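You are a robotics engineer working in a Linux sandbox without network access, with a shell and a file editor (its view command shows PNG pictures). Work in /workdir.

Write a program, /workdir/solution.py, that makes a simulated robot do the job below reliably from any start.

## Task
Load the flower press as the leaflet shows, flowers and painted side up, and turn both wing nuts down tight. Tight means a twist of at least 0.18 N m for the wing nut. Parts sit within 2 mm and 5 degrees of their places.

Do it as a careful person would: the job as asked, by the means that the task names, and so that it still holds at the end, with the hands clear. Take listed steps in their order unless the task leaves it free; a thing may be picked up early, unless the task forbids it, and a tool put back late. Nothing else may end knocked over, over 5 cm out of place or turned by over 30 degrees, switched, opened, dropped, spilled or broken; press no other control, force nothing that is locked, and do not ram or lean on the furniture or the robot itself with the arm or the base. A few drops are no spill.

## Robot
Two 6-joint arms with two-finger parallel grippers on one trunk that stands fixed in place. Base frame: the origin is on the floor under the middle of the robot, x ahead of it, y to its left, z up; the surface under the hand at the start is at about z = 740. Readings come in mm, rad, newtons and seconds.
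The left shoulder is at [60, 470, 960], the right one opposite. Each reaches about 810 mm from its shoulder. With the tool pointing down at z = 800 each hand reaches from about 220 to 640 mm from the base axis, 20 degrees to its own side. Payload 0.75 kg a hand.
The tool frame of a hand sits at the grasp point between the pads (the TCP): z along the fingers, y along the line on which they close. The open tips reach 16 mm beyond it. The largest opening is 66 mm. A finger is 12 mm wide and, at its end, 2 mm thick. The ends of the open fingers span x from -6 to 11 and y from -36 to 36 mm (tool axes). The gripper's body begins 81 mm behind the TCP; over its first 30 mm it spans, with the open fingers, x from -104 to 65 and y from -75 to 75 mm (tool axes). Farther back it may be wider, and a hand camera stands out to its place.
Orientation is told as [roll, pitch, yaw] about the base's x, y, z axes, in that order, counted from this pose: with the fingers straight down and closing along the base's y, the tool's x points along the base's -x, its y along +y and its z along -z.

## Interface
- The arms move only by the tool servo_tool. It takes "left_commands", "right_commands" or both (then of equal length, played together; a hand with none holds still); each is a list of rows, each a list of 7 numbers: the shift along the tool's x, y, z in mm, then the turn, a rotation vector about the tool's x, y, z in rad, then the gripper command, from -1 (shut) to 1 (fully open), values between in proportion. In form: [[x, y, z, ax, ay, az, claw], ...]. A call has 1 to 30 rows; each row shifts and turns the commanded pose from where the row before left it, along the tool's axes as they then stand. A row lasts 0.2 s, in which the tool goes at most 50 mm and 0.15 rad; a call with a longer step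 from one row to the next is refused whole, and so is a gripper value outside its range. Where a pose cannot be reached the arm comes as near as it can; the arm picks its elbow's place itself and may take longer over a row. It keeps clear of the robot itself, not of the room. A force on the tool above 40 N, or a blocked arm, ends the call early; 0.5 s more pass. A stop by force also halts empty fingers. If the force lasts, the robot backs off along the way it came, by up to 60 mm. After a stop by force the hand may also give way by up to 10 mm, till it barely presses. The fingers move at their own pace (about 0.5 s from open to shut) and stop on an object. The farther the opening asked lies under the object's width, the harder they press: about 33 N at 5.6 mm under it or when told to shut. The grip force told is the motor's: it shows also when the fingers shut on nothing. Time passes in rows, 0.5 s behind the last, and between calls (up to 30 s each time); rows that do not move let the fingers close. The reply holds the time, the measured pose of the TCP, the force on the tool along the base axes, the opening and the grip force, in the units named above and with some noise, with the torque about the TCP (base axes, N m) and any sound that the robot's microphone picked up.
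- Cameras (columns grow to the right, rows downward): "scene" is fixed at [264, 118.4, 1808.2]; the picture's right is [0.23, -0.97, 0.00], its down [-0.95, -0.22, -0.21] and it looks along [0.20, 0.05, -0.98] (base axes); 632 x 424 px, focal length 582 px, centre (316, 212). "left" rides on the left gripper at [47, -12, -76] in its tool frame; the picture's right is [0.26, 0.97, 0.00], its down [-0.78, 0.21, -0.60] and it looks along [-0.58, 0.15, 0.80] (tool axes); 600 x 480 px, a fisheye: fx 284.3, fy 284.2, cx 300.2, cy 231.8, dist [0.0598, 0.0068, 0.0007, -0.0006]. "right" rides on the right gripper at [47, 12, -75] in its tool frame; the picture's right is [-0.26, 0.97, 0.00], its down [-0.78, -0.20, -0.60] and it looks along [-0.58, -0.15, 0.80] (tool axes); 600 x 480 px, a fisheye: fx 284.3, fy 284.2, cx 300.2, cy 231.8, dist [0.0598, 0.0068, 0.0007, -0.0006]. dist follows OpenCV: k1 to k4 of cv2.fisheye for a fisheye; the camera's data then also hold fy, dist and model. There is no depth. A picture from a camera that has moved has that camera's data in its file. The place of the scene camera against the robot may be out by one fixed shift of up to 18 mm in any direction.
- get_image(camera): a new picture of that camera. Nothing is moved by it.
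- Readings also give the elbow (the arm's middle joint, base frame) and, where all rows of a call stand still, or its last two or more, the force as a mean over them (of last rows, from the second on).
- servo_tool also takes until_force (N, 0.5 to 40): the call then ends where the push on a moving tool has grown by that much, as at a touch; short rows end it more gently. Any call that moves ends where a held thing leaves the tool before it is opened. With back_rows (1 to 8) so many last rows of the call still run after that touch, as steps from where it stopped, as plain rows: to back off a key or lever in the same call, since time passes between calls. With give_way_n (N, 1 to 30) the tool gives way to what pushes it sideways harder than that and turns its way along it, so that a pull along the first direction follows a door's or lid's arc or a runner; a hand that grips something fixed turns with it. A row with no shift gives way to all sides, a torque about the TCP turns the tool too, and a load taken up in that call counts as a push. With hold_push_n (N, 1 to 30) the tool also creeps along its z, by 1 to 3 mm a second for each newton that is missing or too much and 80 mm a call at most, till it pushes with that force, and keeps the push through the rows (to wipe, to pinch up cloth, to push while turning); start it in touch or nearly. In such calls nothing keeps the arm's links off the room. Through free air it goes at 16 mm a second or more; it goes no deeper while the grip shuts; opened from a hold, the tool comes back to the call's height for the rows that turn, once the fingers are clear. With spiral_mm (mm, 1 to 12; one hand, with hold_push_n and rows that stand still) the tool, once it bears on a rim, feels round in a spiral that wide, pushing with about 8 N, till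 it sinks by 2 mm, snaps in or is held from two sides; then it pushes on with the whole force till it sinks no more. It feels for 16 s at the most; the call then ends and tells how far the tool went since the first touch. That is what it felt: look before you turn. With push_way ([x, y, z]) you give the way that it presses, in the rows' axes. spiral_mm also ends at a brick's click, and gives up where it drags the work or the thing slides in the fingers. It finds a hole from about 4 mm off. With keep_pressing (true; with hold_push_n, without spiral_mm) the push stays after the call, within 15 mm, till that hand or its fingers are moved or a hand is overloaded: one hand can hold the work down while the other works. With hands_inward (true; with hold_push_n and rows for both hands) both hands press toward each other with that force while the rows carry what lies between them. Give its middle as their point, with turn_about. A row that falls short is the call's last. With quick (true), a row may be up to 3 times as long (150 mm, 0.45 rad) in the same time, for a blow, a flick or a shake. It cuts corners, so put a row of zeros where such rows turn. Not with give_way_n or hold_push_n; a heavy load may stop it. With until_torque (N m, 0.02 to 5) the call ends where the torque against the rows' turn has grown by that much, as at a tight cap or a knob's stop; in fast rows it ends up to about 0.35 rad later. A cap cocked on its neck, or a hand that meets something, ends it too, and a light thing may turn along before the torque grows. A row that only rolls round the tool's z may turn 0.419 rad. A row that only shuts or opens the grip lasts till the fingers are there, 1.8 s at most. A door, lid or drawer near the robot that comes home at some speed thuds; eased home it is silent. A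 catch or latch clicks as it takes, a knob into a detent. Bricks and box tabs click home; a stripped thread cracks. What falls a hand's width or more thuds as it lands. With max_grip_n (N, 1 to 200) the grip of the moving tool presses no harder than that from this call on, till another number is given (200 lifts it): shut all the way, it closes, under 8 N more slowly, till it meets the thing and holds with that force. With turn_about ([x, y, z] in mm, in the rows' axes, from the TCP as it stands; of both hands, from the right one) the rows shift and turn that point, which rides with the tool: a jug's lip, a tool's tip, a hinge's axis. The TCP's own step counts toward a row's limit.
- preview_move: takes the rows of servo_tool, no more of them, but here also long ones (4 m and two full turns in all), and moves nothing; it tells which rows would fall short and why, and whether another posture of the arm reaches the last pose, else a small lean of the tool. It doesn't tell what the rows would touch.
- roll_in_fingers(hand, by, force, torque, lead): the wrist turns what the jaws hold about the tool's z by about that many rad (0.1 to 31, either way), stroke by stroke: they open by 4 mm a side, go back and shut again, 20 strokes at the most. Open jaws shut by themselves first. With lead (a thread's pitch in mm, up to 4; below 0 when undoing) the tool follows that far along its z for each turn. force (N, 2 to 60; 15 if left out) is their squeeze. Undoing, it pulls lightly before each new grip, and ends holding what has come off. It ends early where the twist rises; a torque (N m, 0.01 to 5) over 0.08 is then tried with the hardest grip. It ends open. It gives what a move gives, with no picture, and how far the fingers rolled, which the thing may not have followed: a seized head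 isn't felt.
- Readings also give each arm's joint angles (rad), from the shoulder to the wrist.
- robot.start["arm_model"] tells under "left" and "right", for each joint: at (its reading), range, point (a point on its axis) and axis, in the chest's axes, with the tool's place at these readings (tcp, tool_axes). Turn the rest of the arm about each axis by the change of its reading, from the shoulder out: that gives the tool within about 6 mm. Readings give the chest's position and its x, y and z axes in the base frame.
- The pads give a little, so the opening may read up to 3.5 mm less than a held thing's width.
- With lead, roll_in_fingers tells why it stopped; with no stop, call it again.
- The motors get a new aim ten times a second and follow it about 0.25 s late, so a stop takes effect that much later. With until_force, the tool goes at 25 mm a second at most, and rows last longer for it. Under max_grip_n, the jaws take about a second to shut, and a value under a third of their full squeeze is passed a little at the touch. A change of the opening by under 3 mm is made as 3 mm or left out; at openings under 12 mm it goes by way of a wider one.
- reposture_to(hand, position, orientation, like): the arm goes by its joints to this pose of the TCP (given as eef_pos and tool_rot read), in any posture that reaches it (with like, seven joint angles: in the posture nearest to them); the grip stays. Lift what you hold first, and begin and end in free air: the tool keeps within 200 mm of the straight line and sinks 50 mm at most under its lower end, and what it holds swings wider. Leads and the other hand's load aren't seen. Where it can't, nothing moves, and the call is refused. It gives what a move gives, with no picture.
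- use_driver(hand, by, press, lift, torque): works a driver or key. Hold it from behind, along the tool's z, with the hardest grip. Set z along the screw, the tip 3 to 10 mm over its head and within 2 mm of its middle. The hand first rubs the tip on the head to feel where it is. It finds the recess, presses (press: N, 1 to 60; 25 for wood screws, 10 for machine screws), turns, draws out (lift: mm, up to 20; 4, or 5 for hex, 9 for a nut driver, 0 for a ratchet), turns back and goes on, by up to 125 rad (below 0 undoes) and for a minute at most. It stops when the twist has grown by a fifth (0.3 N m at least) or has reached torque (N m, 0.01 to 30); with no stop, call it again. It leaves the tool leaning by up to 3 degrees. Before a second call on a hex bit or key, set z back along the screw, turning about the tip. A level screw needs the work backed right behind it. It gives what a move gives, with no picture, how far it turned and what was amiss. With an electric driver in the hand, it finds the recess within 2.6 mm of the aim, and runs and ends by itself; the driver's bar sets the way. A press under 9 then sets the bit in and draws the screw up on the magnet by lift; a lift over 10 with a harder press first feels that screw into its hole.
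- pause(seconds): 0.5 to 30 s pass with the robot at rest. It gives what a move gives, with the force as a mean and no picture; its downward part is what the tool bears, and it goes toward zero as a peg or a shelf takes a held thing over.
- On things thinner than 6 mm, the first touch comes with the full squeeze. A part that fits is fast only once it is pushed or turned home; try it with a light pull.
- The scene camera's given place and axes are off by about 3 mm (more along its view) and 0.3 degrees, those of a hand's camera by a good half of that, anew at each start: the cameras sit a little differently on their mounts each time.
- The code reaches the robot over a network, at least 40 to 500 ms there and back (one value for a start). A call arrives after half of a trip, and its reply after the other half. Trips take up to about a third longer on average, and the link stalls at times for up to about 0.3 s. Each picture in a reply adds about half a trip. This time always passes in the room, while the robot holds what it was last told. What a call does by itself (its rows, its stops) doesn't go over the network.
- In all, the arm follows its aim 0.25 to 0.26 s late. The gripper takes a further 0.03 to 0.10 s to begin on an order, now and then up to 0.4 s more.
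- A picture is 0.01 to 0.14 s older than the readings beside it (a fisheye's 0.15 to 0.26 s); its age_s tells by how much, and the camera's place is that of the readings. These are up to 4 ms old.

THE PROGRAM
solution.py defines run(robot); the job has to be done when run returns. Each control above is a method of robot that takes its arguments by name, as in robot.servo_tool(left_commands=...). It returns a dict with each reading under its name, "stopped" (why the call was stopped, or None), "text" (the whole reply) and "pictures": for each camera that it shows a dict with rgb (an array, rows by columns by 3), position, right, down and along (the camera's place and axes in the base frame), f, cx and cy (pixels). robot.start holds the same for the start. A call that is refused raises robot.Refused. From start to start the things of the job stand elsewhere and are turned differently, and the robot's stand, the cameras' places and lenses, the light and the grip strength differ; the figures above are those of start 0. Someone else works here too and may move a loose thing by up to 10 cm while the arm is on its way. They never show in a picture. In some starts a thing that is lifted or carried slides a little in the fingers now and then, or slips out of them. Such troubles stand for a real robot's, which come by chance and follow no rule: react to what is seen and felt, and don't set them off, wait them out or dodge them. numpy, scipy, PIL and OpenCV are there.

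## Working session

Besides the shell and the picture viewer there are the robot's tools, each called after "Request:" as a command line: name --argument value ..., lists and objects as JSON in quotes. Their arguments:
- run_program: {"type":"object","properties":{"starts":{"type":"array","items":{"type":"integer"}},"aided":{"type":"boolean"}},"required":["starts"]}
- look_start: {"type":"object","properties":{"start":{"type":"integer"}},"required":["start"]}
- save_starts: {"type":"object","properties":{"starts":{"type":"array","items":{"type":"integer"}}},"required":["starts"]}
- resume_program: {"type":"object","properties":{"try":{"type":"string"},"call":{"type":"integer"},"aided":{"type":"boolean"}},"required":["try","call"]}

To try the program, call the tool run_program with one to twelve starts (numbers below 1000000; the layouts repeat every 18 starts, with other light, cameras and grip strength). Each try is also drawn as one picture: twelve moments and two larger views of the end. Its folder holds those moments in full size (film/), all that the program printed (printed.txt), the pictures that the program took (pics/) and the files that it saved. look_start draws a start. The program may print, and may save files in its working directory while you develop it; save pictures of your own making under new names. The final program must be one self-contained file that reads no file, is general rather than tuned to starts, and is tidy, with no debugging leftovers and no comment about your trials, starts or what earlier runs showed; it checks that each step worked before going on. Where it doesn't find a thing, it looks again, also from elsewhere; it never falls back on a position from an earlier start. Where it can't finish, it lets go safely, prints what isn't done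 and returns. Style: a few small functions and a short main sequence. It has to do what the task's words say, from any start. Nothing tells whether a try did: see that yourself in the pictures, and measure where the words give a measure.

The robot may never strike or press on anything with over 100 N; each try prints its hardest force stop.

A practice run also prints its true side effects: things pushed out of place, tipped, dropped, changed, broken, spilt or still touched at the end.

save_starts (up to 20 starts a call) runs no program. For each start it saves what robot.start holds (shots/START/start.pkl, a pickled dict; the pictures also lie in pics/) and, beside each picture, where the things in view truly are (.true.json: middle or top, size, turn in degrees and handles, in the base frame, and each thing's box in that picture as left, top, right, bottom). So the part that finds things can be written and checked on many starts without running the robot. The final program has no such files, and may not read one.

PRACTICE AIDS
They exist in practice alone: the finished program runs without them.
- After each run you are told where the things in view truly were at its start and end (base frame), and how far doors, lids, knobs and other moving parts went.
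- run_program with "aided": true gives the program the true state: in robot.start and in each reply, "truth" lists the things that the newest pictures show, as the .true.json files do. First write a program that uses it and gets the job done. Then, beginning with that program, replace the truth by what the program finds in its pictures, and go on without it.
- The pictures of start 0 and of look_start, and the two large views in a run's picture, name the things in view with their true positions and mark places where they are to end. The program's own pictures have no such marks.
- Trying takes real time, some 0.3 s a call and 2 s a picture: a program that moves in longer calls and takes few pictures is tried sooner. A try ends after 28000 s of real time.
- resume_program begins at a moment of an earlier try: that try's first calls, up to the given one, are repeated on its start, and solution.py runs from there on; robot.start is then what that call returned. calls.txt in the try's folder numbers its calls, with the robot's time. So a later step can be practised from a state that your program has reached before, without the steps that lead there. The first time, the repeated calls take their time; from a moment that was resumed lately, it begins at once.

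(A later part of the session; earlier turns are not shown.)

```bash
cd /workdir && cat src/e_arm.py src/f_survey.py
```

```text
# ---------------------------------------------------------------- the arms

class Trouble(Exception):
    """A step did not work."""


def must(chosen, what):
    if chosen is None:
        raise Trouble(f"found no way to take {what}")
    return chosen


def sag(q):
    """How far each soft joint's aim has to lead it to bear the arm's weight."""
    def energy(q):
        return 9.4 * forward("left", q)[2, 2] + 13.3 * np.cos(q[1] + q[2]) + 18.3 * np.cos(q[1] + BEND)
    return SOFTNESS * [energy(q + 1e-3 * e) - energy(q) for e in np.eye(6)]


class Rig:
    """The robot and its newest readings."""

    def __init__(self, robot):
        self.robot, self.reply = robot, robot.start

    def call(self, control, **arguments):
        self.reply = getattr(self.robot, control)(**arguments)
        return self.reply["stopped"]


class Arm:
    """One arm, steered by its joints. Poses are true ones: the readings plus the offsets found by calibrate."""

    def __init__(self, rig, side):
        self.rig, self.side, self.sign = rig, side, 1 if side == "left" else -1
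        self.sightings, self.claw = [], 1.
        self.load = self.grasp = self.held = None
        self.band = BAND
        self.adjust(0 * ERRORS)
        self.aim = self.joints() + sag(self.joints())

    def read(self, name):
        return self.rig.reply[f"{self.side}_{name}"]

    def joints(self):
        return inverse(self.side, frame(Rotation.from_euler("xyz", self.read("tool_rot")).as_matrix(), self.read("eef_pos")) @ DOWN)

    def adjust(self, errors):
        """Sets the errors of the joints' zeros, of the camera's mount and of the arm's own mount."""
        self.errors = errors
        self.offsets, camera, stand = np.split(errors * ERRORS, [6, 12])
        self.mount = MOUNT[self.side] @ twist(camera)
        self.stand = shift(*SHOULDER[self.side]) @ twist([*stand, 0]) @ shift(*-SHOULDER[self.side])

    def tool(self, joints):
        return self.stand @ forward(self.side, joints + self.offsets)

    def solve(self, pose):
        return inverse(self.side, inv(self.stand) @ pose) - self.offsets

    def pose(self):
        return self.tool(self.joints())

    def reaches(self, pose, elbow=.33):
        """Whether a pose lies within the joints' ranges and clear of the robot's body."""
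        q = self.solve(pose)
        x, _, z = place(forward(self.side, q), SHELL).T
        return (q[1] < 1.19 and q[2] > BEND + elbow and abs(q[3]) < 2.8 and .2 < q[4] < 2.1 and abs(q[5]) < 2.9
                and np.min(x + .5 * np.maximum(z - 806, 0)) > TRUNK)

    def send(self, aims, **options):
        """Plays joint aims, one per row; tells why it was stopped, if it was."""
        poses = [forward(self.side, q) for q in [self.aim, *aims]]
        rows = [[*untwist(inv(a) @ b).tolist(), self.claw] for a, b in zip(poses, poses[1:])]
        for first in range(0, len(rows), 30):
            stopped = self.rig.call("servo_tool", **{self.side + "_commands": rows[first:first + 30]}, **options)
            if stopped or "out of reach" in self.rig.reply["text"]:
                note("stopped", self.side, stopped, [t for t in self.rig.reply["text"].split("\n") if "out of reach" in t])
                self.aim = self.joints()
                return stopped or "out of reach"
        self.aim = aims[-1]

    def move(self, goal, straight=False, pace=1., touching=False, **options):
        """Goes to a pose, leading every joint by its friction and its sag."""
        start, end = self.joints(), self.solve(goal)
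        here = self.pose()
        spin = untwist(inv(here) @ goal) * (0, 0, 0, 1, 1, 1)

        def between(t):
            if straight:
                return self.solve(shift(*t * (goal - here)[:3, 3]) @ here @ twist(t * spin))
            return start + t * (end - start)

        poses = [forward(self.side, between(t)) for t in np.linspace(0, 1, 9)]
        steps = np.array([untwist(inv(a) @ b) for a, b in zip(poses, poses[1:])])
        count = int(8 * max(norm(steps[:, :3], axis=1).max() / 32, norm(steps[:, 3:], axis=1).max() / .1) / pace) + 1
        way = [between(t) for t in np.linspace(0, 1, count + 1)]
        senses = np.clip(np.diff(way, axis=0) * count / .003, -1, 1)
        leads = [self.band * sense + sag(q) for sense, q in zip(senses, way[1:])]
        aims = [start + leads[0]] + [q + lead for q, lead in zip(way[1:], leads)]
        first = int(np.abs(aims[0] - self.aim).max() / .045) + 1
        aims = [self.aim + (aims[0] - self.aim) * k / first for k in range(1, first)] + aims
        stopped = self.send(aims + [aims[-1]] * 2 + [end + sag(end)], **options)
        if not stopped and not touching:
            error = np.clip(self.joints() - end, -.03, .03)
            self.aim = self.aim + .3 * error
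            self.band = np.clip(self.band - .25 * error * np.trunc(senses[-1]), .5 * BAND, 2 * BAND)
        record("move", self.side, start, end, self.joints(), self.band, touching, self.read("contact_force"))
        return stopped

    def settle(self, goal, within=1.5, **options):
        """Goes to a pose and corrects until the tool is within so many mm of it."""
        for _ in range(5):
            stopped = self.move(goal, **options)
            if stopped or norm(untwist(inv(goal) @ self.pose()) * (1, 1, 1, 60, 60, 60)) < within:
                return stopped

    def roll(self, aim, end, step, **options):
        """Rolls the last joint alone to an angle, in steps of that size, while the others keep to an aim."""
        angles = np.linspace(self.aim[5], end, int(abs(end - self.aim[5]) / step) + 2)
        return self.send([np.r_[aim[:5], angle] for angle in angles], **options)

    def grip(self, opening, force=200):
        """Sets the fingers and gives their opening."""
        self.claw = opening / 33 - 1
        self.send([self.aim] * (6 if opening == 0 else 3), max_grip_n=force)
        return self.read("width")

    def holds(self):
        return self.load and self.grasp.fits(self.read("width"))

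    def look(self):
        picture = self.rig.robot.get_image(camera=self.side)["pictures"][self.side]
        view = self.posed(View(picture, self.mount, self.joints(), self.read("width")))
        record("pic", self.side, "", picture, view.joints, self.read("width"), view.pose, self.mount)
        return view

    def posed(self, view):
        view.pose = self.tool(view.joints) @ self.mount
        return view

    def remember(self, view, plate):
        """Keeps the sight of a level plate for calibrate."""
        if plate.kind in RESTING:
            sight = inv(view.pose) @ plate.pose
            floor = [.15 + norm(sight[:3, 3]) / 1500] * 3 + [.001] * 3
            spread = inv(plate.information + np.diag(1 / np.square(LOOSE))) + np.diag(np.square(floor))
            self.sightings.append((plate.kind, view.joints, sight, np.linalg.cholesky(inv(spread)).T))


def calibrate(arms):
    """Finds the arms' errors with which all sights of the level plates agree."""
    plates, sights, n = [], [], len(ERRORS)
    for number, arm in enumerate(arms):
        for kind, q, sight, weight in arm.sightings:
            M = arm.tool(q) @ arm.mount @ sight
            same = [i for i, (k, x, y, _) in enumerate(plates) if k == kind and norm(M[:2, 3] - (x, y)) < 40]
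            if not same:
                plates.append((kind, *M[:2, 3], heading(M)))
            owner = same[0] if same else len(plates) - 1
            columns = np.r_[n * number + np.arange(n), n * len(arms) + 3 * owner + np.arange(3)]
            sights.append((columns, (arm, plates[owner], q, sight, weight)))

    def miss(x, arm, plate, q, sight, weight):
        arm.adjust(x[:n])
        seen = arm.tool(q) @ arm.mount @ sight
        px, py, yaw = plate[1:] + x[n:] * (30, 30, .2)
        yaw += np.pi * np.round((heading(seen) - yaw) / np.pi)
        return weight @ untwist(inv(seen) @ flat(px, py, RESTING[plate[0]], yaw))

    x = np.concatenate([arm.errors for arm in arms] + [np.zeros(3 * len(plates))])
    for tolerance in (100, 30, 10, 5, 3, 3, 3):
        normal, pull = np.eye(len(x)), x.copy()
        for columns, sight in sights:
            r = miss(x[columns], *sight)
            slopes = np.stack([miss(x[columns] + 1e-4 * e, *sight) - r for e in np.eye(n + 3)], 1) / 1e-4
            trust = 1 / (1 + r @ r / tolerance ** 2)
            normal[np.ix_(columns, columns)] += trust * slopes.T @ slopes
            pull[columns] += trust * slopes.T @ r
        x -= np.linalg.solve(normal, pull)
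    note("calibrated", len(sights), len(plates), x[:n * len(arms)].round(1), np.percentile([norm(miss(x[c], *s)) for c, s in sights], [50, 80, 100]))
    for number, arm in enumerate(arms):
        arm.adjust(x[n * number:n * number + n])


# ---------------------------------------------------------------- the survey

def hand(x, y, z, yaw=0., tilt=0.):
    """Tool pose; yaw is where its camera looks, and a negative tilt points the fingers that way too."""
    return flat(x, y, z, yaw) @ DOWN @ turn("y", tilt)


def bearing(arm, point):
    return np.arctan2(*(point[:2] - SHOULDER[arm.side][:2])[::-1])


class Job:
    """Both arms, and what is known of the table."""

    def __init__(self, robot):
        self.rig = Rig(robot)
        self.arms = [Arm(self.rig, "left"), Arm(self.rig, "right")]
        self.things, self.busy, self.table = [], list(self.arms), Table()
        self.site, self.layers, self.washers, self.strokes, self.tight = None, [], [], {}, []
        self.mishaps, self.dice = 0, np.random.default_rng(0)

    def use(self, arm):
        """Parks the other arm at its side of the table."""
        for other in self.busy:
            if other is not arm:
                rise(other, 880)
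                other.move(hand(330, 470 * other.sign, 980))
        self.busy = [arm]
        return arm

    def missing(self):
        """The kinds of the things that should lie on the table and are not listed."""
        kinds = ["base", *LAYERS[len(self.layers):], *["washer"] * (2 - len(self.washers)), *["nut"] * (2 - len(self.strokes))]
        return Counter(kinds) - Counter(thing.kind for thing in self.things)

    def admit(self, thing):
        """Lists a thing if one of its kind is missing and it is not listed yet."""
        if thing.kind in self.missing() and all(norm((thing.pose - other.pose)[:2, 3]) > 25 for other in self.all(thing.kind, "base")):
            self.things.append(thing)

    @property
    def press(self):
        return must(next(iter(self.all("base")), None), "the base")

    def stack(self):
        return sum(THICKNESS[kind] for kind in self.layers)

    def all(self, *kinds):
        return [thing for thing in self.things if thing.kind in kinds]


def aloft(arm, pose, height=CLEAR):
    """A pose raised to a height, and drawn toward the shoulder as far as that takes."""
    inward = flat(0, 0, 0, bearing(arm, pose[:3, 3]))[:3, 0] * -1
    for back in range(0, 200, 5):
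        raised = shift(*back * inward + (0, 0, max(height - pose[2, 3], 0))) @ pose
        if arm.solve(raised)[2] > BEND + .25:
            break
    return raised


def rise(arm, height=CLEAR):
    if arm.pose()[2, 3] < height - 8:
        return arm.move(aloft(arm, arm.pose(), height), straight=True, pace=.6)


def travel(arm, goal, height=CLEAR):
    """Goes to a pose over the top of all that is on the table."""
    stopped = rise(arm, height) or arm.move(aloft(arm, goal, height))
    if stopped or goal[2, 3] < height and arm.move(goal, straight=True, pace=.6):
        raise Trouble("the arm was stopped on its way")


SWEEPS = ([(420, y, -90, tilt) for y, tilt in ((120, -20), (110, 0), (210, 0), (330, 0), (460, 0), (590, 0), (700, 0))],
          [(x, y, 0, 0) for x, y in ((270, 560), (400, 560), (540, 500), (520, 260), (400, 140), (270, 120))],
          [(x, y, -70, tilt) for x, y, tilt in ((330, 60, -10), (330, 200, 0), (520, 180, -15), (560, 280, 0), (560, 400, 0), (500, 530, 0), (400, 660, 0))])


def sweep(job, arm, number):
    """Yields views of the arm's half of the table; each number gives other ones."""
    job.use(arm).grip(10)
    for x, y, yaw, tilt in SWEEPS[number]:
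        travel(arm, hand(x, y * arm.sign, 1020, np.radians(yaw) * arm.sign, np.radians(tilt)))
        yield arm.look()


def circle(job, arm, point):
    """Yields near views of a point, with the hand turned and tilted in many ways."""
    job.use(arm)
    for yaw, tilt, distance in ((-1.5, 0, 110), (-.8, -.4, 130), (0, -.1, 110), (.8, .3, 140), (1.5, -.3, 110), (2.4, .5, 90)):
        for back in np.linspace(0, .5, 11):
            aim = point + back * (SHOULDER[arm.side] - point) * (1, 1, 0)
            M = hand(*aim, bearing(arm, point) + arm.sign * yaw, tilt) @ shift(z=-distance)
            if arm.reaches(M):
                arm.move(M)
                yield arm.look()
                break


def look_at(job, arm, point, distance=90):
    """A view of a point from above, from as near as the arm gets, and from another side after each mishap."""
    poses = (hand(*point, bearing(arm, point) + yaw, tilt) @ shift(15, 0, -distance - back) for back in (0, 50, 100, 150)
             for tilt in (0, -.3, -.6, -.8) for yaw in np.roll((0, .6, -.6, 1.2, -1.2), job.mishaps))
    travel(job.use(arm), next((pose for pose in poses if arm.reaches(pose)), arm.pose()), TABLE + 130)
    return arm.look()


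def look_for_small(job, views, known):
    """Goes near the known places and the likeliest patches of metal until all washers and wing nuts are listed."""
    spots = sorted((spot for view in views for spot in metal_spots(view)), key=lambda spot: max(spot[1][0] - 600, 0) - spot[0])
    visited = []
    for spot in known + [spot for _, spot in spots if spot[0] < 730]:
        if len(visited) == 14 or not job.missing().keys() & STANCES.keys():
            break
        if not any(thing.covers(spot, 3) for thing in job.things) and all(norm((spot - other)[:2]) > 20 for other in visited):
            visited.append(spot)
            view = look_at(job, job.arms[int(spot[1] < 0)], (*spot[:2], TABLE + 10))
            thing = find_small(view, spot)
            note("small", spot, thing and (thing.kind, round(thing.matched, 2), thing.pose[:3, 3], thing.pose[2, 2].round(2)))
            thing and record("fit", thing.kind, thing.pose)
            if thing:
                job.admit(thing)


def take_stock(job, fresh=()):
    """Lists the things on the table and maps it, looking from more places while some are missing."""
    known = [thing.pose[:3, 3] for thing in job.all(*STANCES)]
    views, plates, job.things = [], [], []
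    for number in range(len(SWEEPS)):
        if number or not fresh:
            fresh = [view for arm in job.arms for view in sweep(job, arm, number)]
        views += fresh
        for view in fresh:
            plates += find_press(view, job.stack()) + [plate for plate in find_plates(view) if plate.kind != "base"]
        job.things = job.all(*STANCES)
        for plate in sorted(plates, key=lambda plate: (plate.kind != "base", -plate.matched)):
            if plate.pose[0, 3] < 775:
                job.admit(plate)
        look_for_small(job, views, known)
        note("groups", dict(job.missing()), [(t.kind, round(float(t.matched), 2), *t.pose[:3, 3].round().tolist()) for t in job.things])
        if not job.missing():
            break
    job.table = Table(views)


def study(arm, view):
    """Keeps a view's plates for calibrate, and gives them."""
    plates = [plate for plate in find_plates(view) if plate.kind in RESTING]
    for plate in plates:
        arm.remember(view, plate)
    return plates


def survey(job):
    """Calibrates both arms on the plates and lists the things on the table."""
    views, plates = [], []
    for arm in job.arms:
        for view in sweep(job, arm, 0):
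            views.append((arm, view))
            plates += study(arm, view)
        near = [plate.pose[:3, 3] for plate in plates if plate.kind != "base" and (plate.pose[1, 3] - 80) * arm.sign > 0]
        if not near:
            raise Trouble(f"the {arm.side} hand's camera shows no plate")
        for view in circle(job, arm, np.mean(near, 0)):
            study(arm, view)
        calibrate([arm])
    middle = min(plates, key=lambda plate: abs(plate.pose[1, 3]) + plate.pose[0, 3]).pose[:3, 3]
    for arm in job.arms[::-1]:
        views.append((arm, look_at(job, arm, middle, 140)))
        study(*views[-1])
    calibrate(job.arms)
    take_stock(job, [arm.posed(view) for arm, view in views])
```

```bash
cd /workdir && cat src/g_plan.py src/h_skills.py
```

```text
# ---------------------------------------------------------------- planning

class Table:
    """A map of where the table is bare."""

    def __init__(self, views=()):
        self.points = grid(400, 800, CELL) + (550, 0, TABLE + 5)
        self.bare = self.points[..., 0] < 230
        for view in views:
            tint, _, seen = view.colours(np.eye(4), self.points)
            near = norm(self.points - view.pose[:3, 3], axis=2) < 2 * (view.pose[2, 3] - TABLE)
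            self.bare |= seen & near & (norm(tint, axis=2) < .17)

    def cells(self, points):
        return (points[..., :2] - self.points[0, 0, :2]) / CELL

    def heights(self, things, gone=()):
        """Height of the top of whatever stands on each cell."""
        heights = np.where(self.bare, TABLE, TABLE + 19).astype(np.float32)
        for thing in [*gone, *(thing for thing in things if thing not in gone)]:
            corners = place(thing.pose, BOUNDS[thing.kind])
            outline = cv2.convexHull(np.round(self.cells(corners)).astype(np.int32))
            cv2.fillConvexPoly(heights, outline, TABLE if thing in gone else corners[:, 2].max())
        return heights

    def under(self, heights, points):
        return sample(heights, self.cells(points)[None])[0]


def block(half_x, half_y, low, high):
    return np.array([(*corner, z) for corner in box(half_x, half_y) for z in (low, high)])


BOUNDS = {kind: block(87, 29, -thickness, 0) for kind, thickness in THICKNESS.items()}
BOUNDS.update(base=block(89, 31, -14, BOLT_LENGTH), washer=block(9, 9, -2, 0), nut=block(9, 19, -2, 19))
BODY = np.array([(x, y, z) for xs, half, z in (((-22, 0, 22), 78, -70), ((40, 58), 22, -68), ((66,), 22, -80), ((-104, -90, -75, -60), 35, -86))
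                 for x in xs for y in np.linspace(-half, half, half // 7 + 1)])


def fingers(opening):
    return np.array([(x, side * (opening / 2 + y), z) for z, (left, right), thick in
                     ((16, (-2.5, 7.5), 2), (8, (-5, 10), 5), (0, (-8, 12), 7), (-20, (-16, 16), 14), (-55, (-32, 32), 24))
                     for x in np.linspace(left, right, 3) for y in (0, thick) for side in (1, -1)])


class Grasp:
    """A way to hold a thing: the tool's pose in the thing's frame, the width held, and how little it is liked."""

    def __init__(self, point, width, cost, yaw=0, tilt=0, lean=0):
        yaw, tilt, lean = np.radians([yaw, tilt, lean])
        self.pose = flat(*point, yaw) @ DOWN @ turn("y", tilt) @ turn("x", lean) @ shift(*-PINCH)
        self.width, self.opening, self.cost = width, min(width + 12, 66), cost
        self.fingers = fingers(self.opening)

    def fits(self, width):
        return -4 < width - self.width < 2


def grasps(thing):
    if thing.kind == "base" and thing.stack < STACK:
        return [Grasp((bolt, 0, max(thing.stack + 13, 30)), 6, (tilt / 25) ** 2, yaw, -tilt)
                for bolt in BOLTS for yaw in range(0, 360, 15) for tilt in (0, 15, 30, 42, 52)]
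    if thing.kind == "washer":
        return [Grasp((0, 0, 0), 18, (tilt / 15) ** 2 + abs(yaw) / 10, flip + yaw, -tilt)
                for flip in (0, 180) for yaw in (0, 15, -15, 30, -30) for tilt in (0, 10, 20, 30, 40, -20, -40)]
    if thing.kind == "nut":
        return ([Grasp((0, 0, 12), 33, 0, flip, tilt) for flip in (0, 180) for tilt in range(-160, 161, 5)]
                + [Grasp((0, 0, 6), 11, 4, yaw, 0, lean) for lean in (90, -90) for yaw in range(0, 360, 5)])
    z = thing.stack - min(THICKNESS[thing.kind] / 2, 4)
    return [Grasp((-end * x, 0, z), 54, cost + (tilt / 15) ** 2 + abs(lean) / 2, 90 - 90 * end, -tilt, lean)
            for x, cost in ((28, 0), (14, .5), (60, 1)) for end in (1, -1) for tilt in (0, 10, 20, 28, 36, 44) for lean in (0, 8, -8)]


def strain(job, arm, pose, grasp, heights):
    """How awkward a pose of the hand is; infinite where it is out of reach or its body meets something."""
    body, tips = place(pose, BODY), place(pose, grasp.fingers)
    if tips[:, 2].min() < TABLE or np.any(body[:, 2] < np.maximum(job.table.under(heights, body) + 6, TABLE + 13)) or not arm.reaches(pose):
        return np.inf
    q = arm.solve(pose)
    return (.03 * np.maximum(np.minimum(job.table.under(heights, tips), TABLE + 20) - tips[:, 2], 0).sum() + max(abs(q[5]) - 2, 0) * 3
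            + max(BEND + .8 - q[2], 0) * 2 + (1 - abs(pose[2, 2])))


def swings_clear(arm, thing, grasp, goal):
    """Whether a load stays off the robot's body and above the things on the table on its way to a goal."""
    start, end = (arm.solve(aloft(arm, pose @ grasp.pose)) for pose in (thing.pose, goal))
    way = np.vstack([place(arm.tool(q) @ inv(grasp.pose), BOUNDS[thing.kind]) for q in np.linspace(start, end, 9)])
    return way[:, 0].min() > TRUNK and way[:, 2].min() > TABLE + 45


def plan(job, things, goals, choices=grasps):
    """The best arm, thing, grasp and goal; goals gives pairs of a cost and a pose for a thing. Mishaps vary the choice."""
    best, least = None, np.inf
    for thing in things:
        heights, picks = job.table.heights(job.things, [thing]), []
        for grasp in choices(thing):
            lift = max(TABLE + 1.5 - place(thing.pose @ grasp.pose, grasp.fingers)[:, 2].min(), 0)
            grasp.pose = inv(thing.pose) @ shift(z=lift) @ thing.pose @ grasp.pose
            cost = grasp.cost + .2 * lift + job.mishaps * job.dice.random() / 2
            picks += [(cost + strain(job, arm, thing.pose @ grasp.pose, grasp, heights), arm, grasp) for arm in job.arms if lift < 7]
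        ends = sorted(goals(thing), key=lambda end: end[0])
        for cost, arm, grasp in sorted(picks, key=lambda pick: pick[0]):
            for extra, goal in ends:
                if cost + extra >= least - .05:
                    break
                total = cost + extra + strain(job, arm, goal @ grasp.pose, grasp, heights)
                if total < least and swings_clear(arm, thing, grasp, goal):
                    best, least = (arm, thing, grasp, goal), total
    note("plan", best and (best[0].side, best[1].kind, best[1].pose[:3, 3].round(), best[2].cost, round(least, 1), best[3][:3, 3].round()))
    return best


def room(job, gone, more=()):
    """A function that tells how far points of the table are from anything that stands on it."""
    bare = job.table.heights([*job.things, *more], gone) <= TABLE
    distance = cv2.distanceTransform(cv2.medianBlur(bare.astype(np.uint8), 3), cv2.DIST_L2, 5) * CELL
    return lambda points: job.table.under(distance, np.array(points))


def end_hold(arm, press):
    """A pose in which an arm holds the loaded press by the end on its side, leaning outward; None if there is none."""
    end = np.sign(press[1, 0]) * arm.sign
    poses = (press @ Grasp((75 * end, 0, STACK - 3), 54, 0, 90 + 90 * end, -tilt).pose for tilt in (45, 49, 42))
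    return next((pose for pose in poses if arm.reaches(pose)), None)


def workable(job, press):
    """Whether each arm reaches the bolt on its side and can hold its end of the press."""
    bolts = place(press, [(bolt, 0, 0) for bolt in BOLTS])
    return all(norm((bolts - SHOULDER[arm.side])[:, :2], axis=1).min() < 565 and end_hold(arm, press) is not None for arm in job.arms)


def work_places(job, gone):
    """Poses for the base with their costs, the best of each turn: on bare table, near both arms and with room to drift."""
    distance, places = room(job, gone), []
    for yaw in (0, -.1, .1, -.2, .2, -.3, .3, -.4, .4):
        options = []
        for x, y in product(range(257, 400, 4), range(-90, 91, 15)):
            pose = flat(x, y, RESTING["base"], np.pi / 2 + yaw)
            gap = distance(place(pose, grid(85, 27, 9).reshape(-1, 3))).min()
            if gap > 4 and workable(job, shift(-2) @ pose):
                far = np.array([norm((place(pose, (bolt, 0, 0)) - shoulder)[:2]) for bolt in BOLTS for shoulder in SHOULDER.values()])
                tight = sum(not workable(job, shift(-drift) @ pose) for drift in (6, 10, 14))
                options.append((max(35 - gap, 0) / 8 + 10 / gap + np.maximum(far - 590, 0).sum() / 20 + tight / 2
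                                + abs(x - 277) / 100 + abs(y) / 100 + 2 * abs(yaw), pose))
        places += sorted(options, key=lambda option: option[0])[:2]
    return sorted(places, key=lambda option: option[0])


def nut_places(job, nut, upright, arms):
    """Poses on bare table, out of the press's way and near one of some arms, in which a nut may be put down."""
    distance = room(job, [nut], [Thing("base", job.site)])
    spots = grid(90, 345, 15).reshape(-1, 3) + (370, 0, TABLE)
    far = np.min([norm((spots - SHOULDER[arm.side])[:, :2], axis=1) for arm in arms], 0)
    costs = np.maximum(90 - distance(spots), 0) / 15 + norm(spots - nut.pose[:3, 3], axis=1) / 400 + np.maximum(far - 480, 0) / 40
    chosen = []
    for i in np.argsort(costs):
        if len(chosen) < 8 and far[i] < 575 and distance(spots[i:i + 1]) > 30 and all(norm(spots[i] - spots[j]) > 70 for j in chosen):
            chosen.append(i)
    if upright:
        stances = [(lean ** 2 * 12, shift(z=7 * abs(np.sin(lean))) @ turn("y", lean)) for lean in (0, -.2, .2, -.4, .4, -.55, .55)]
    else:
        stances = [(0, shift(-9, 0, 7) @ turn("y", np.pi / 2))]
    return [(costs[i] + cost, flat(*spots[i], yaw) @ stance) for i in chosen for yaw in np.radians(np.arange(0, 360, 45)) for cost, stance in stances]


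# ---------------------------------------------------------------- handling things

DIP = np.eye(6)[1]


def refit(view, thing):
    """Measures a thing anew, near where it is thought to lie."""
    if thing.kind in THICKNESS:
        pose, _, matched = seek(view, [thing.pose], thing.outline, (10, 10, 3, .04, .04, .1), 8, radii=(10, 6, 3, 2, 2))
    else:
        rolls = (0, -.34, .34) if thing.kind == "nut" else (0,)
        pose, _, matched = seek(view, [thing.pose @ turn("z", roll) for roll in rolls], thing.outline, (3, 3, .5, .02, .02, .1), 6)
    note("refit", thing.kind, untwist(inv(thing.pose) @ pose) * (1, 1, 1, 1e3, 1e3, 1e3), round(matched, 2))
    record("fit", thing.stack or thing.kind, pose)
    if matched < FAIR[thing.kind]:
        raise Trouble(f"the {thing.kind} is not where it was")
    thing.pose = unrolled(pose) if thing.kind == "nut" else pose


def in_hand(arm):
    """Measures how the load sits in the fingers, in which it may have tipped; tells whether it was seen well."""
    view, load, pinch = arm.look(), arm.load, arm.pose() @ shift(*PINCH)
    tilts = np.arange(-4, 5) * (.15 if load.kind == "nut" else .03) if load.kind != "washer" else (0,)
    guesses = [pinch @ turn("y", tilt) @ shift(*-PINCH) @ arm.held @ turn("z", roll)
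               for tilt in tilts for roll in ((0, -.3, .3) if load.kind == "nut" else (0,))]
    if load.kind in THICKNESS:
        pose, _, matched = seek(view, guesses, load.outline, (2, 2, 2, .15, .15, .05), 5, pinch, radii=(8, 5, 3, 2, 2))
    else:
        pose, _, matched = seek(view, guesses, load.outline, (2, 1, .4, .02, .1, .02), 4, pinch)
        record("fit", load.kind, pose)
        pose = pose @ turn("z", -heading(inv(arm.pose() @ arm.held) @ pose))
    note("in hand", load.kind, untwist(inv(pinch) @ pose @ inv(arm.held) @ shift(*PINCH)) * (1, 1, 1, 1e3, 1e3, 1e3), round(matched, 2), arm.read("width"), (inv(arm.pose()) @ pose)[:3, 3])
    load.kind in THICKNESS and record("fit", load.kind, pose)
    if not arm.holds() or load.kind in THICKNESS and matched < FAIR[load.kind]:
        raise Trouble(f"the {load.kind} is not in the fingers")
    if matched > FAIR[load.kind]:
        arm.held = inv(arm.pose()) @ pose
    return matched > FAIR[load.kind]


def take(job, arm, thing, grasp):
    """Shuts the fingers on a thing, measuring it on the way; for a low thing their tips rest on the table."""
    job.use(arm).grip(grasp.opening)
    travel(arm, aloft(arm, thing.pose @ grasp.pose @ shift(z=-55), 0))
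    for back, within in ((18, 3), (0, 1.2)):
        refit(arm.look(), thing)
        if arm.settle(thing.pose @ grasp.pose @ shift(z=-back), within, straight=True, pace=.4):
            raise Trouble(f"the hand was stopped on its way to the {thing.kind}")
    if thing.kind in STANCES and place(thing.pose @ grasp.pose, grasp.fingers)[:, 2].min() < TABLE + 3:
        arm.move(shift(z=-3) @ thing.pose @ grasp.pose, straight=True, pace=.1, touching=True)
    arm.held = inv(arm.pose()) @ thing.pose
    note("at grasp", untwist(inv(thing.pose @ grasp.pose) @ arm.pose()) * (1, 1, 1, 1e3, 1e3, 1e3))
    arm.grip(0, FORCE[thing.kind])
    arm.grasp = grasp
    if not grasp.fits(arm.read("width")):
        note("width", arm.read("width"))
        raise Trouble(f"the fingers missed the {thing.kind}")


def pick(job, arm, thing, grasp):
    take(job, arm, thing, grasp)
    arm.load = thing
    if rise(arm, arm.pose()[2, 3] + 30):
        raise Trouble(f"the {thing.kind} did not come up")
    in_hand(arm)


def release(arm):
    """Opens the fingers and draws them back."""
    arm.grip(arm.grasp.opening)
    arm.load = None
    arm.move(aloft(arm, arm.pose() @ shift(z=-50), 0), straight=True, pace=.5)


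def set_down(arm, goal):
    thing = arm.load
    travel(arm, shift(z=25) @ goal @ inv(arm.held))
    in_hand(arm)
    arm.settle(shift(z=5) @ goal @ inv(arm.held), 2, straight=True, pace=.4)
    arm.move(shift(z=-.5) @ goal @ inv(arm.held), straight=True, pace=.15, touching=True)
    note("set down", untwist(inv(goal) @ arm.pose() @ arm.held) * (1, 1, 1, 1e3, 1e3, 1e3))
    release(arm)
    thing.pose = goal


def carry(job, arm, thing, grasp, goal):
    """Moves a thing to another place on the table, and gives a view of it there."""
    pick(job, arm, thing, grasp)
    job.table.bare |= job.table.heights([], [thing]) <= TABLE
    set_down(arm, goal)
    return look_at(job, arm, (*goal[:2, 3], TABLE + 10), 90 if thing.kind == "nut" else 130)


def move_nut(job, arm, nut, grasp, goal):
    found = find_small(carry(job, arm, nut, grasp, goal), goal[:3, 3])
    note("small", goal[:3, 3], goal[2, 2].round(2), found and (found.kind, round(found.matched, 2), found.pose[:3, 3], found.pose[2, 2].round(2)))
    found and record("fit", found.kind, found.pose)
    if not found or found.kind != "nut":
        raise Trouble("the wing nut is not where it was put")
    nut.pose = found.pose


def measure_press(job, view, bolts=()):
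    """Measures the press by its outline, and then more finely by some of its bolts."""
    guesses = [job.press.pose @ turn("z", yaw) for yaw in (0, -.02, .02, -.05, .05)]
    pose, _, matched = seek(view, guesses, job.press.outline, (5, 5, 1.5, .003, .003, .05), 9, radii=(5, 3, 2, 2))
    note("press", untwist(inv(job.press.pose) @ pose) * (1, 1, 1, 1e3, 1e3, 1e3), round(matched, 2))
    if matched < .42:
        record("fit", job.stack(), pose)
        raise Trouble("the press is not where it was")
    if bolts:
        guesses = [pose @ turn("z", yaw) for yaw in np.arange(-2, 3) * .006 * (len(bolts) - 1)]
        slack = (.5, .5, .1, .001, .001, .007 * len(bolts) - .006)
        pose = seek(view, guesses, bolts_outline(job.stack(), bolts), slack, 3.5, judge=outer_edge, tries=1)[0]
        note("bolts", untwist(inv(guesses[2]) @ pose) * (1, 1, 1, 1e3, 1e3, 1e3))
    record("fit", job.stack(), pose)
    job.press.pose = standing(pose)
    return pose


def look_at_press(job, arm):
    return measure_press(job, look_at(job, arm, job.press.pose[:3, 3] + (0, 0, job.stack())))


def line_up(arm, goal, holes):
    """Stops just above a pose, such that a dip of the shoulder alone takes the holes to their places."""
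    targets = place(goal, holes)

    def miss(q):
        a, b = (place(arm.tool(q + dip * DIP), holes) for dip in (0, .01))
        return (a + (b - a) * (targets - a)[:, 2:] / (b - a)[:, 2:] - targets)[:, :2].ravel()

    arm.settle(arm.tool(arm.solve(goal) - .01 * DIP), 1.5, pace=.3)
    for attempt in range(20):
        q = arm.joints()
        error = miss(q)
        if abs(error).max() < .25 + .025 * attempt:
            break
        slopes = np.stack([miss(q + 1e-4 * e) - error for e in np.eye(6)[3:]], 1) / 1e-4
        q[3:] -= np.linalg.lstsq(slopes, error, rcond=.05)[0]
        arm.move(arm.tool(q))
    note("lined up", attempt, error, (place(arm.pose(), holes) - targets)[:, 2])


def thread_on(arm, goal, holes):
    """Lowers the load's holes over the bolts' tips, which they meet at goal; tells whether they went on."""
    line_up(arm, goal @ inv(arm.held), place(arm.held, holes))
    q, level = arm.joints(), arm.solve(goal @ inv(arm.held))[1]
    for dip in (.015, .026, .036):
        q[1] = level + dip
        arm.move(arm.tool(q), pace=.04, touching=True)
        in_hand(arm)
        sunk = (place(goal, holes) - place(arm.pose() @ arm.held, holes))[:, 2]
        note("SUNK", arm.load.kind, sunk, dip, arm.read("contact_force"))
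        if sunk.min() > (1 if arm.load.kind == "nut" else 2.5):
            return True
    return False


def fit_on(job, arm, thing, grasp, goal, bolts):
    """Fetches a part and threads it on bolts, which the empty hand first measures from where it will bring the part."""
    depth = THICKNESS.get(thing.kind, 2 * (thing.kind == "washer"))
    on_tips = inv(job.press.pose) @ goal
    on_tips[2, 3] = BOLT_LENGTH - .5 + depth
    job.use(arm).grip(66)
    if len(bolts) == 1:
        look_at_press(job, arm)
    travel(arm, shift(z=6) @ job.press.pose @ on_tips @ grasp.pose)
    goal = measure_press(job, arm.look(), bolts) @ on_tips
    pick(job, arm, thing, grasp)
    travel(arm, shift(z=12) @ goal @ inv(arm.held))
    if not in_hand(arm) or not thread_on(arm, goal, [(bolt - np.mean(bolts), 0, -depth) for bolt in bolts]):
        raise Trouble(f"the {thing.kind} did not go onto the press")


def slide_down(job, arm, top):
    """Lowers the load along the bolts until its top is at a height above the base, and lets it go."""
    depth = (arm.pose() @ arm.held)[2, 3] - RESTING["base"] - top
    arm.move(shift(z=-depth) @ arm.pose(), straight=True, pace=.2, touching=True)
    if arm.load.kind in THICKNESS and arm.holds():
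        in_hand(arm)
    job.things.remove(arm.load)
    release(arm)


def washer_shows(job, view, bolt):
    """How well a view shows a washer that lies flat around a bolt."""
    seat = measure_press(job, view) @ shift(bolt, 0, STACK + 2)
    pose, _, matched = seek(view, [seat], lambda eye: washer_outline(eye)[:40], (1, 1, .5, .01, .01, .01), 4)
    note("seated", (inv(seat) @ pose)[:3, 3], round(matched, 2), round(metal_share(view, "washer", pose), 2))
    record("fit", "washer", pose)
    return matched * metal_share(view, "washer", pose)


def tamp(arm, over):
    """Pushes a washer that hangs on its bolt down with the fingertips; over is a pose of the hand with the bolt between them."""
    goal = shift(z=RESTING["base"] + STACK + 6 - place(over, PINCH)[2]) @ over
    arm.grip(11)
    arm.settle(shift(z=22) @ goal, straight=True, pace=.4)
    arm.move(goal, straight=True, pace=.15, touching=True)
    release(arm)


def nut_on_bolt(job, arm, bolt):
    """Measures a wing nut that sits on its bolt."""
    view = arm.look()
    seat = measure_press(job, view) @ shift(bolt, 0, STACK + 1 + max(STROKES - job.strokes[bolt], 0) / 2)
    pose, _, matched = seek(view, [seat @ turn("z", yaw) for yaw in np.arange(0, np.pi, .1)], nut_outline, (1, 1, 1, .01, .01, .1), 4)
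    note("nut", (inv(seat) @ pose)[:3, 3].round(1), "in tool", (inv(arm.pose()) @ pose)[:3, 3].round(1), round(heading(pose), 2), round(matched, 2), truth(arm))
    record("fit", "nut", pose)
    if matched < .3:
        raise Trouble("the wing nut is not on its bolt")
    return pose


def steady(job, arm):
    """Holds the painted board by its end."""
    look_at_press(job, arm)
    goal = must(end_hold(arm, job.press.pose), "hold of the press")
    arm.grip(66)
    travel(arm, goal @ shift(z=-25))
    if arm.settle(goal, 1.5, straight=True, pace=.4) or abs(arm.grip(0, FORCE["board"]) - 54) > 3:
        raise Trouble("the fingers missed the board")
    arm.send([arm.aim + .015 * DIP] * 2)


def stroke(arm, step):
    """Pushes the wings round with the fingers' edges; tells whether the twist rose to that of a tight nut."""
    arm.grip(20)
    aim, careful, tight = arm.aim + .008 * DIP, 0, False
    while not tight and arm.aim[5] < (2.5 if careful > 0 else 2.1):
        stopped = arm.roll(aim, arm.aim[5] + .03 if careful > 0 else min(arm.aim[5] + 15 * step, 2.2), step, until_torque=.17)
        torque = arm.read("torque")[2]
        (stopped or torque > .25) and status(arm, "roll")
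        careful = 6 if stopped or torque > .3 else careful - 1
        tight = torque > TIGHT
    arm.roll(aim, arm.joints()[5] - .3, .1)
    arm.grip(48)
    arm.roll(aim - .008 * DIP, -1.7, .4)
    return tight
```

```bash
cd /workdir && cat src/i_steps.py src/j_main.py exp/dbg.py exp/all.py; cat ed.py; cat dev.py dev2.py
```

```text
# ---------------------------------------------------------------- the steps of the job

def stand_nuts(job):
    """Stands the wing nuts that can be reached on their hubs, out of the press's way; a far one is first drawn nearer."""
    for nut in [nut for nut in job.all("nut") for _ in range(4)]:
        if nut.pose[2, 2] < .7 or Thing("base", job.site).covers(nut.pose[:3, 3], 15):
            chosen = (plan(job, [nut], lambda nut: nut_places(job, nut, True, job.arms))
                      or plan(job, [nut], lambda nut: nut_places(job, nut, False, job.arms)))
            if chosen:
                move_nut(job, *chosen)


def clear_site(job):
    """Chooses where the press is to be loaded, and gets the wing nuts ready beside it."""
    job.site = must(next(iter(work_places(job, [*job.all("nut"), job.press])), None), "the base to a bare place")[1]
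    stand_nuts(job)


def bring_base(job):
    """Carries the base by a bolt, in two goes if need be, to where both hands reach it well, and calibrates both arms on it."""
    base, places = job.press, work_places(job, [job.press])
    for _ in range(2):
        goals = [(cost + (1 - flip * pose[:3, 0] @ base.pose[:3, 0]) / 2, pose @ turn("z", np.arccos(flip)))
                 for cost, pose in places for flip in (1, -1)]
        arm, _, grasp, goal = must(plan(job, [base], lambda base: goals), "the base")
        measure_press(job, carry(job, arm, base, grasp, goal))
        job.site = standing(goal)
        if any(np.allclose(pose, job.site) for cost, pose in places if cost < places[0][0] + .6):
            break
    for arm in sorted(job.arms, key=lambda other: other is not arm):
        arm.sightings = [sighting for sighting in arm.sightings if sighting[0] != "base"]
        study(arm, look_at(job, arm, base.pose[:3, 3], 130))
    calibrate(job.arms)


def slide_back(job):
    """Slides the press back to its place, if it has been dragged or moved to where a hand cannot work on it."""
    if norm((job.press.pose - job.site)[:2, 3]) > 25 or len(job.strokes) == 2 and not workable(job, shift(-1) @ job.press.pose):
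        arm, press, grasp, goal = must(plan(job, [job.press], lambda press: [(0, job.site)]), "the press")
        take(job, arm, press, grasp)
        arm.settle(goal @ inv(arm.held), 2, straight=True, pace=.3)
        press.pose = standing(arm.pose() @ arm.held)
        release(arm)
        look_at_press(job, arm)


def add_layer(job, kind):
    top = job.stack() + THICKNESS[kind] + (2 if kind == "board" else 5)
    goals = [(0, job.press.pose @ flat(0, 0, top, flip)) for flip in (0, np.pi)]
    arm, *chosen = must(plan(job, job.all(kind), lambda plate: goals), f"the {kind}")
    fit_on(job, arm, *chosen, BOLTS)
    slide_down(job, arm, top)
    job.layers.append(kind)
    job.press.stack = job.stack()
    measure_press(job, arm.look())


def add_washer(job, bolt):
    if job.mishaps and washer_shows(job, look_at(job, sides(job, bolt)[0], place(job.press.pose, (bolt, 0, STACK))), bolt) > .65:
        return job.washers.append(bolt)
    goals = [(0, job.press.pose @ flat(bolt, 0, STACK + 7, yaw)) for yaw in np.radians(np.arange(0, 360, 15))]
    arm, *chosen = must(plan(job, job.all("washer"), lambda washer: goals), "a washer")
    fit_on(job, arm, *chosen, [bolt])
    over = arm.pose()
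    slide_down(job, arm, STACK + 7)
    for least in (.7, .65, .5):
        if washer_shows(job, arm.look(), bolt) > least:
            return job.washers.append(bolt)
        tamp(arm, over)
    raise Trouble("the washer does not lie around its bolt")


def sides(job, bolt):
    """The arm on a bolt's side, and the other one."""
    return job.arms[::np.sign(bolt)]


def nut_to_bolt(job, bolt):
    """A plan to bring a standing wing nut to a bolt with the hand upright."""
    holds = [Grasp((PINCH[0] * side, 0, 12), 33, 0, 90 + 90 * side) for side in (1, -1)]
    goals = [(0, job.press.pose @ flat(bolt, 0, BOLT_LENGTH, yaw)) for yaw in np.radians(np.arange(0, 360, 30))]
    return plan(job, [nut for nut in job.all("nut") if nut.pose[2, 2] > .7], lambda nut: goals, lambda nut: holds)


def start_nut(job, bolt):
    """Sets a wing nut on a bolt and turns it on, held by its wings' tips and pressed down."""
    stand_nuts(job)
    if not nut_to_bolt(job, bolt):
        move_nut(job, *must(plan(job, job.all("nut"), lambda nut: nut_places(job, nut, True, sides(job, bolt)[:1])), "a wing nut"))
    arm, nut, grasp, goal = must(nut_to_bolt(job, bolt), "a wing nut")
    fit_on(job, arm, nut, grasp, goal @ turn("z", arm.solve(goal @ grasp.pose)[5] + 2.4), [bolt])
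    q = arm.joints()
    arm.roll(q + sag(q) + .025 * DIP, 2.5, .1)
    status(arm, "started")
    arm.send([arm.joints() + sag(arm.joints())] * 2)
    in_hand(arm)
    foot = (inv(measure_press(job, arm.look())) @ arm.pose() @ arm.held)[:3, 3]
    note("FOOT", foot, truth(arm))
    if norm(foot[:2] - (bolt, 0)) > 5.5:
        arm.roll(arm.aim, -2.7, .1)
        raise Trouble("the wing nut missed its bolt")
    release(arm)
    job.things.remove(nut)
    job.strokes[bolt] = 0
    nut_on_bolt(job, arm, bolt)


def tighten(job, bolt):
    """Turns a wing nut down with the hand on its side, while the other hand keeps the press from turning along."""
    arm, other = sides(job, bolt)
    steady(job, other)
    job.busy = [arm, other]
    seat = place(job.press.pose, (bolt, 0, STACK + 2))
    arm.grip(48)
    travel(arm, hand(*seat + (0, 0, 50), bearing(arm, seat) + 1.7))
    for _ in range(STROKES + 8):
        nut, left = nut_on_bolt(job, arm, bolt), STROKES - job.strokes[bolt]
        across = (hand(*nut[:2, 3], seat[2] + 20 + max(left / 2 - 3, 0), heading(nut) + quarter) for quarter in (-np.pi / 2, np.pi / 2))
        if arm.settle(min(across, key=lambda pose: abs(arm.solve(pose)[5] + 1.1)), 1.5, straight=True, pace=.6):
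            raise Trouble("the hand was stopped on its way to the wing nut")
        job.strokes[bolt] += 1
        if stroke(arm, .14 if left > 3 else .04):
            note("TIGHT after", job.strokes[bolt])
            if left > 4:
                raise Trouble("the wing nut stuck before it was down")
            job.tight.append(bolt)
            return let_go(job)
    raise Trouble("the wing nut did not come tight")


def let_go(job):
    """Puts back what a hand still holds, and lifts the hands clear."""
    for arm in job.busy:
        with suppress(Trouble):
            if arm.holds():
                set_down(arm, arm.load.pose)
        arm.load = None
        arm.grip(min(arm.read("width") + 12, 66))
        rise(arm)


def steps_left(job):
    """The leaflet's steps that are still to do, in their order: words, function and argument."""
    return ([(f"lay on the {kind}", add_layer, kind) for kind in LAYERS[len(job.layers):]]
            + [(words, step, bolt) for words, step, done in (("put on a washer", add_washer, job.washers),
                                                             ("start a wing nut", start_nut, job.strokes),
                                                             ("tighten a wing nut", tighten, job.tight))
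               for bolt in BOLTS if bolt not in done])


def next_step(job):
    for _, step, argument in steps_left(job)[:1]:
        note("STEP", step.__name__, argument, "t", job.rig.reply["time"], "call", job.rig.calls)
        slide_back(job)
        step(job, argument)


def attempt(job, step):
    """Does a step; where it goes wrong, frees the hands, looks over the table anew and tries again."""
    for job.mishaps in range(6):
        step is next_step or note("STEP", step.__name__, "- t", job.rig.reply["time"], "call", job.rig.calls)
        save(job)
        try:
            if job.mishaps and step is not survey:
                take_stock(job)
            step(job)
            return True
        except (Trouble, job.rig.robot.Refused) as why:
            note("TROUBLE", why)
            print(f"Trouble: {why}.")
            let_go(job)
    return False


def main(robot):
    job = Job(robot)
    if all(attempt(job, step) for step in (survey, clear_site, bring_base)):
        while steps_left(job) and attempt(job, next_step):
            pass
    job.use(None)
    left = [words for words, _, _ in steps_left(job)]
    note("END", job.rig.reply["time"], left)
    print("Not done: " + "; ".join(left) + "." if left else "The press is loaded and both wing nuts are tight.")


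import pickle
def record(*a):
    if a[0] == "pic": a = a[:3] + ({**a[3], "rgb": cv2.imencode(".png", a[3]["rgb"])[1]},) + a[4:]
    with open("log.pks", "ab") as f: pickle.dump(a, f)
def note(*a):
    record("note", " ".join(map(str, a)))
    with open("notes.txt", "a") as f: print(*a, file=f)
def save(job):
    state = dict(things=[(t.kind, t.pose) for t in job.things], tight=list(job.tight), washers=list(job.washers), strokes=dict(job.strokes), bare=job.table.bare, layers=list(job.layers),
                 site=getattr(job, "site", None), busy=[a.side for a in job.busy], arms=[(a.errors, a.aim, a.claw, a.sightings) for a in job.arms])
    pickle.dump(state, open(f"state_{job.arms[0].rig.calls}.pkl", "wb"))
def restore(job, path):
    state = pickle.load(open(path, "rb"))
    job.things = [Thing(*t) for t in state["things"]]
    job.washers, job.strokes = state.get("washers", []), state.get("strokes", {})
    job.table.bare, job.layers, job.site = state["bare"], state["layers"], state["site"]
    job.tight = state.get("tight", [])
    for t in job.all("base"): t.stack, t.pose = job.stack(), standing(t.pose)
    job.busy = [a for a in job.arms if a.side in state["busy"]]
    for a, (errors, aim, claw, sightings) in zip(job.arms, state["arms"]):
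        a.adjust(errors); a.aim, a.claw, a.sightings = aim, claw, sightings
class Counting:
    def __init__(self, robot, rig): self.robot, self.rig, self.start = robot, rig, robot.start
    def __getattr__(self, name):
        if name == "Refused": return self.robot.Refused
        def call(**arguments):
            self.rig.calls += 1
            reply = getattr(self.robot, name)(**arguments)
            if name == "get_image": record("truth", reply.get("truth"), self.rig.calls, reply.get("time"))
            return reply
        return call
_init = Rig.__init__
def _counting(self, robot): self.calls = 0; _init(self, Counting(robot, self))
Rig.__init__ = _counting
np.set_printoptions(precision=2, suppress=True, linewidth=200)
def run(robot):
    import traceback
    try: body(robot)
    except Exception: note(traceback.format_exc()); print("EXCEPTION, see notes")
def status(arm, tag):
    r = arm.rig.reply
    lag = (arm.aim - arm.joints() - sag(arm.joints())) * 1e3
    note("  ", tag, "t", r["time"], "lag", lag[[1, 5]].round(), "q5", arm.joints()[5].round(2), "Tz", arm.read("torque")[2], "w", arm.read("width"), arm.read("grip_force"),
         (r["stopped"] or "")[:70], [t for t in r["text"].split("\n") if not t.startswith(("time", "left", "right", "chest", "stopped"))] or "")
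def truth(arm):
    return [(t["centre"], t["yaw"]) for t in arm.rig.reply.get("truth", []) if "nut" in t["name"] and t["centre"][2] > 780 or "base" in t["name"]]


body = main
def sub(f,a,b,n=1):
    s=open(f).read(); assert a in s,(f,a); open(f,'w').write(s.replace(a,b) if n==0 else s.replace(a,b,n))
def between(f,a,b,new):
    s=open(f).read();i=s.index(a);j=s.index(b,i) if b else len(s);open(f,'w').write(s[:i]+new+s[j:])
K,C,D,E,F,G,H,I,J=[f'/workdir/src/{x}.py' for x in('a0_const','c_see','d_find','e_arm','f_survey','g_plan','h_skills','i_steps','j_main')]
import pickle,glob,time,sys
for f in('a_geom','a0_const','c_see','d_find'): exec(open(f'/workdir/src/{f}.py').read())
from tab import truth
np.set_printoptions(precision=2,suppress=True,linewidth=200)
NAMES={'cardboard pad':'pad','daisy blotter':'daisy','violet blotter':'violet','fern blotter':'fern','painted board':'board','press base':'base','washer':'washer','wing nut':'nut'}
def pics(run,s):
    for e in pickle.load(open(f'/workdir/runs/{run}_start{s}/log.pkl','rb')):
        if e[0]=='pic':
            v=View(e[3],e[1],e[4],66);v.pose=forward(e[1],e[4])@MOUNT[e[1]];v.tag,v.raw=e[2],e[3]['rgb'];yield v
def draw(v,items,sc=1):
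    im=v.raw.copy();im[v.clear<1]=im[v.clear<1]//2+np.array([60,0,60],np.uint8)
    im=cv2.resize(im,None,fx=sc,fy=sc,interpolation=cv2.INTER_CUBIC)
    for name,pose,ol in items:
        uv=v.pixels(pose,ol((inv(pose)@v.pose)[:3,3])[:,:3])
        for u in uv:
            if np.all(abs(u)<3000): cv2.circle(im,tuple(np.round(((u+.5)*sc-.5)*16).astype(int)),10,(255,0,0),-1,cv2.LINE_AA,4)
        if name: cv2.putText(im,name,tuple((uv.mean(0)*sc).astype(int)),0,.5,(255,255,0),2)
    return im
def sheet(ims,cols,sc=1,f='/workdir/pics/m.png'):
    ims=[cv2.resize(i,None,fx=sc,fy=sc,interpolation=cv2.INTER_AREA) for i in ims]
    while len(ims)%cols: ims.append(ims[0]*0)
    cv2.imwrite(f,np.vstack([np.hstack(ims[i:i+cols]) for i in range(0,len(ims),cols)])[...,::-1])
from a22 import *
for f in('e_arm','f_survey','g_plan','h_skills','i_steps'): exec(open(f'/workdir/src/{f}.py').read())
def note(*a): print(*a)
def record(*a): pass
class FakeArm(Arm):
    def __init__(self,side):
        self.side,self.sign,self.sightings=side,1 if side=='left' else -1,[];self.adjust(0*ERRORS)
def calibrated(V):
    arms={s:FakeArm(s) for s in('left','right')}
    for v in V:
        a=arms[v.side];a.posed(v)
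        for p in find_plates(v): a.remember(v,p)
    for a in arms.values(): calibrate([a])
    calibrate(list(arms.values()))
    return arms
def survey_views(run,s):
    V=[]
    for e in pickle.load(open(f'/workdir/runs/{run}_start{s}/log.pkl','rb')):
        if e[0]=='note' and e[1].startswith('groups'): break
        if e[0]=='pic':
            v=View(e[3],e[1],e[4],e[5]);v.raw=e[3]['rgb'];V.append(v)
    return V
def stored(f):
    for k,L in pickle.load(open(f,'rb')).items():
        def gen(L=L):
            for side,q,raw,pose,focal,centre,lens,op in L:
                v=View(dict(f=focal[0],fy=focal[1],cx=centre[0],cy=centre[1],dist=list(lens[:4][::-1]),rgb=raw),MOUNT[side],q,op);v.side=side;v.pose,v.raw=pose,raw;yield v
        yield k,gen()
```

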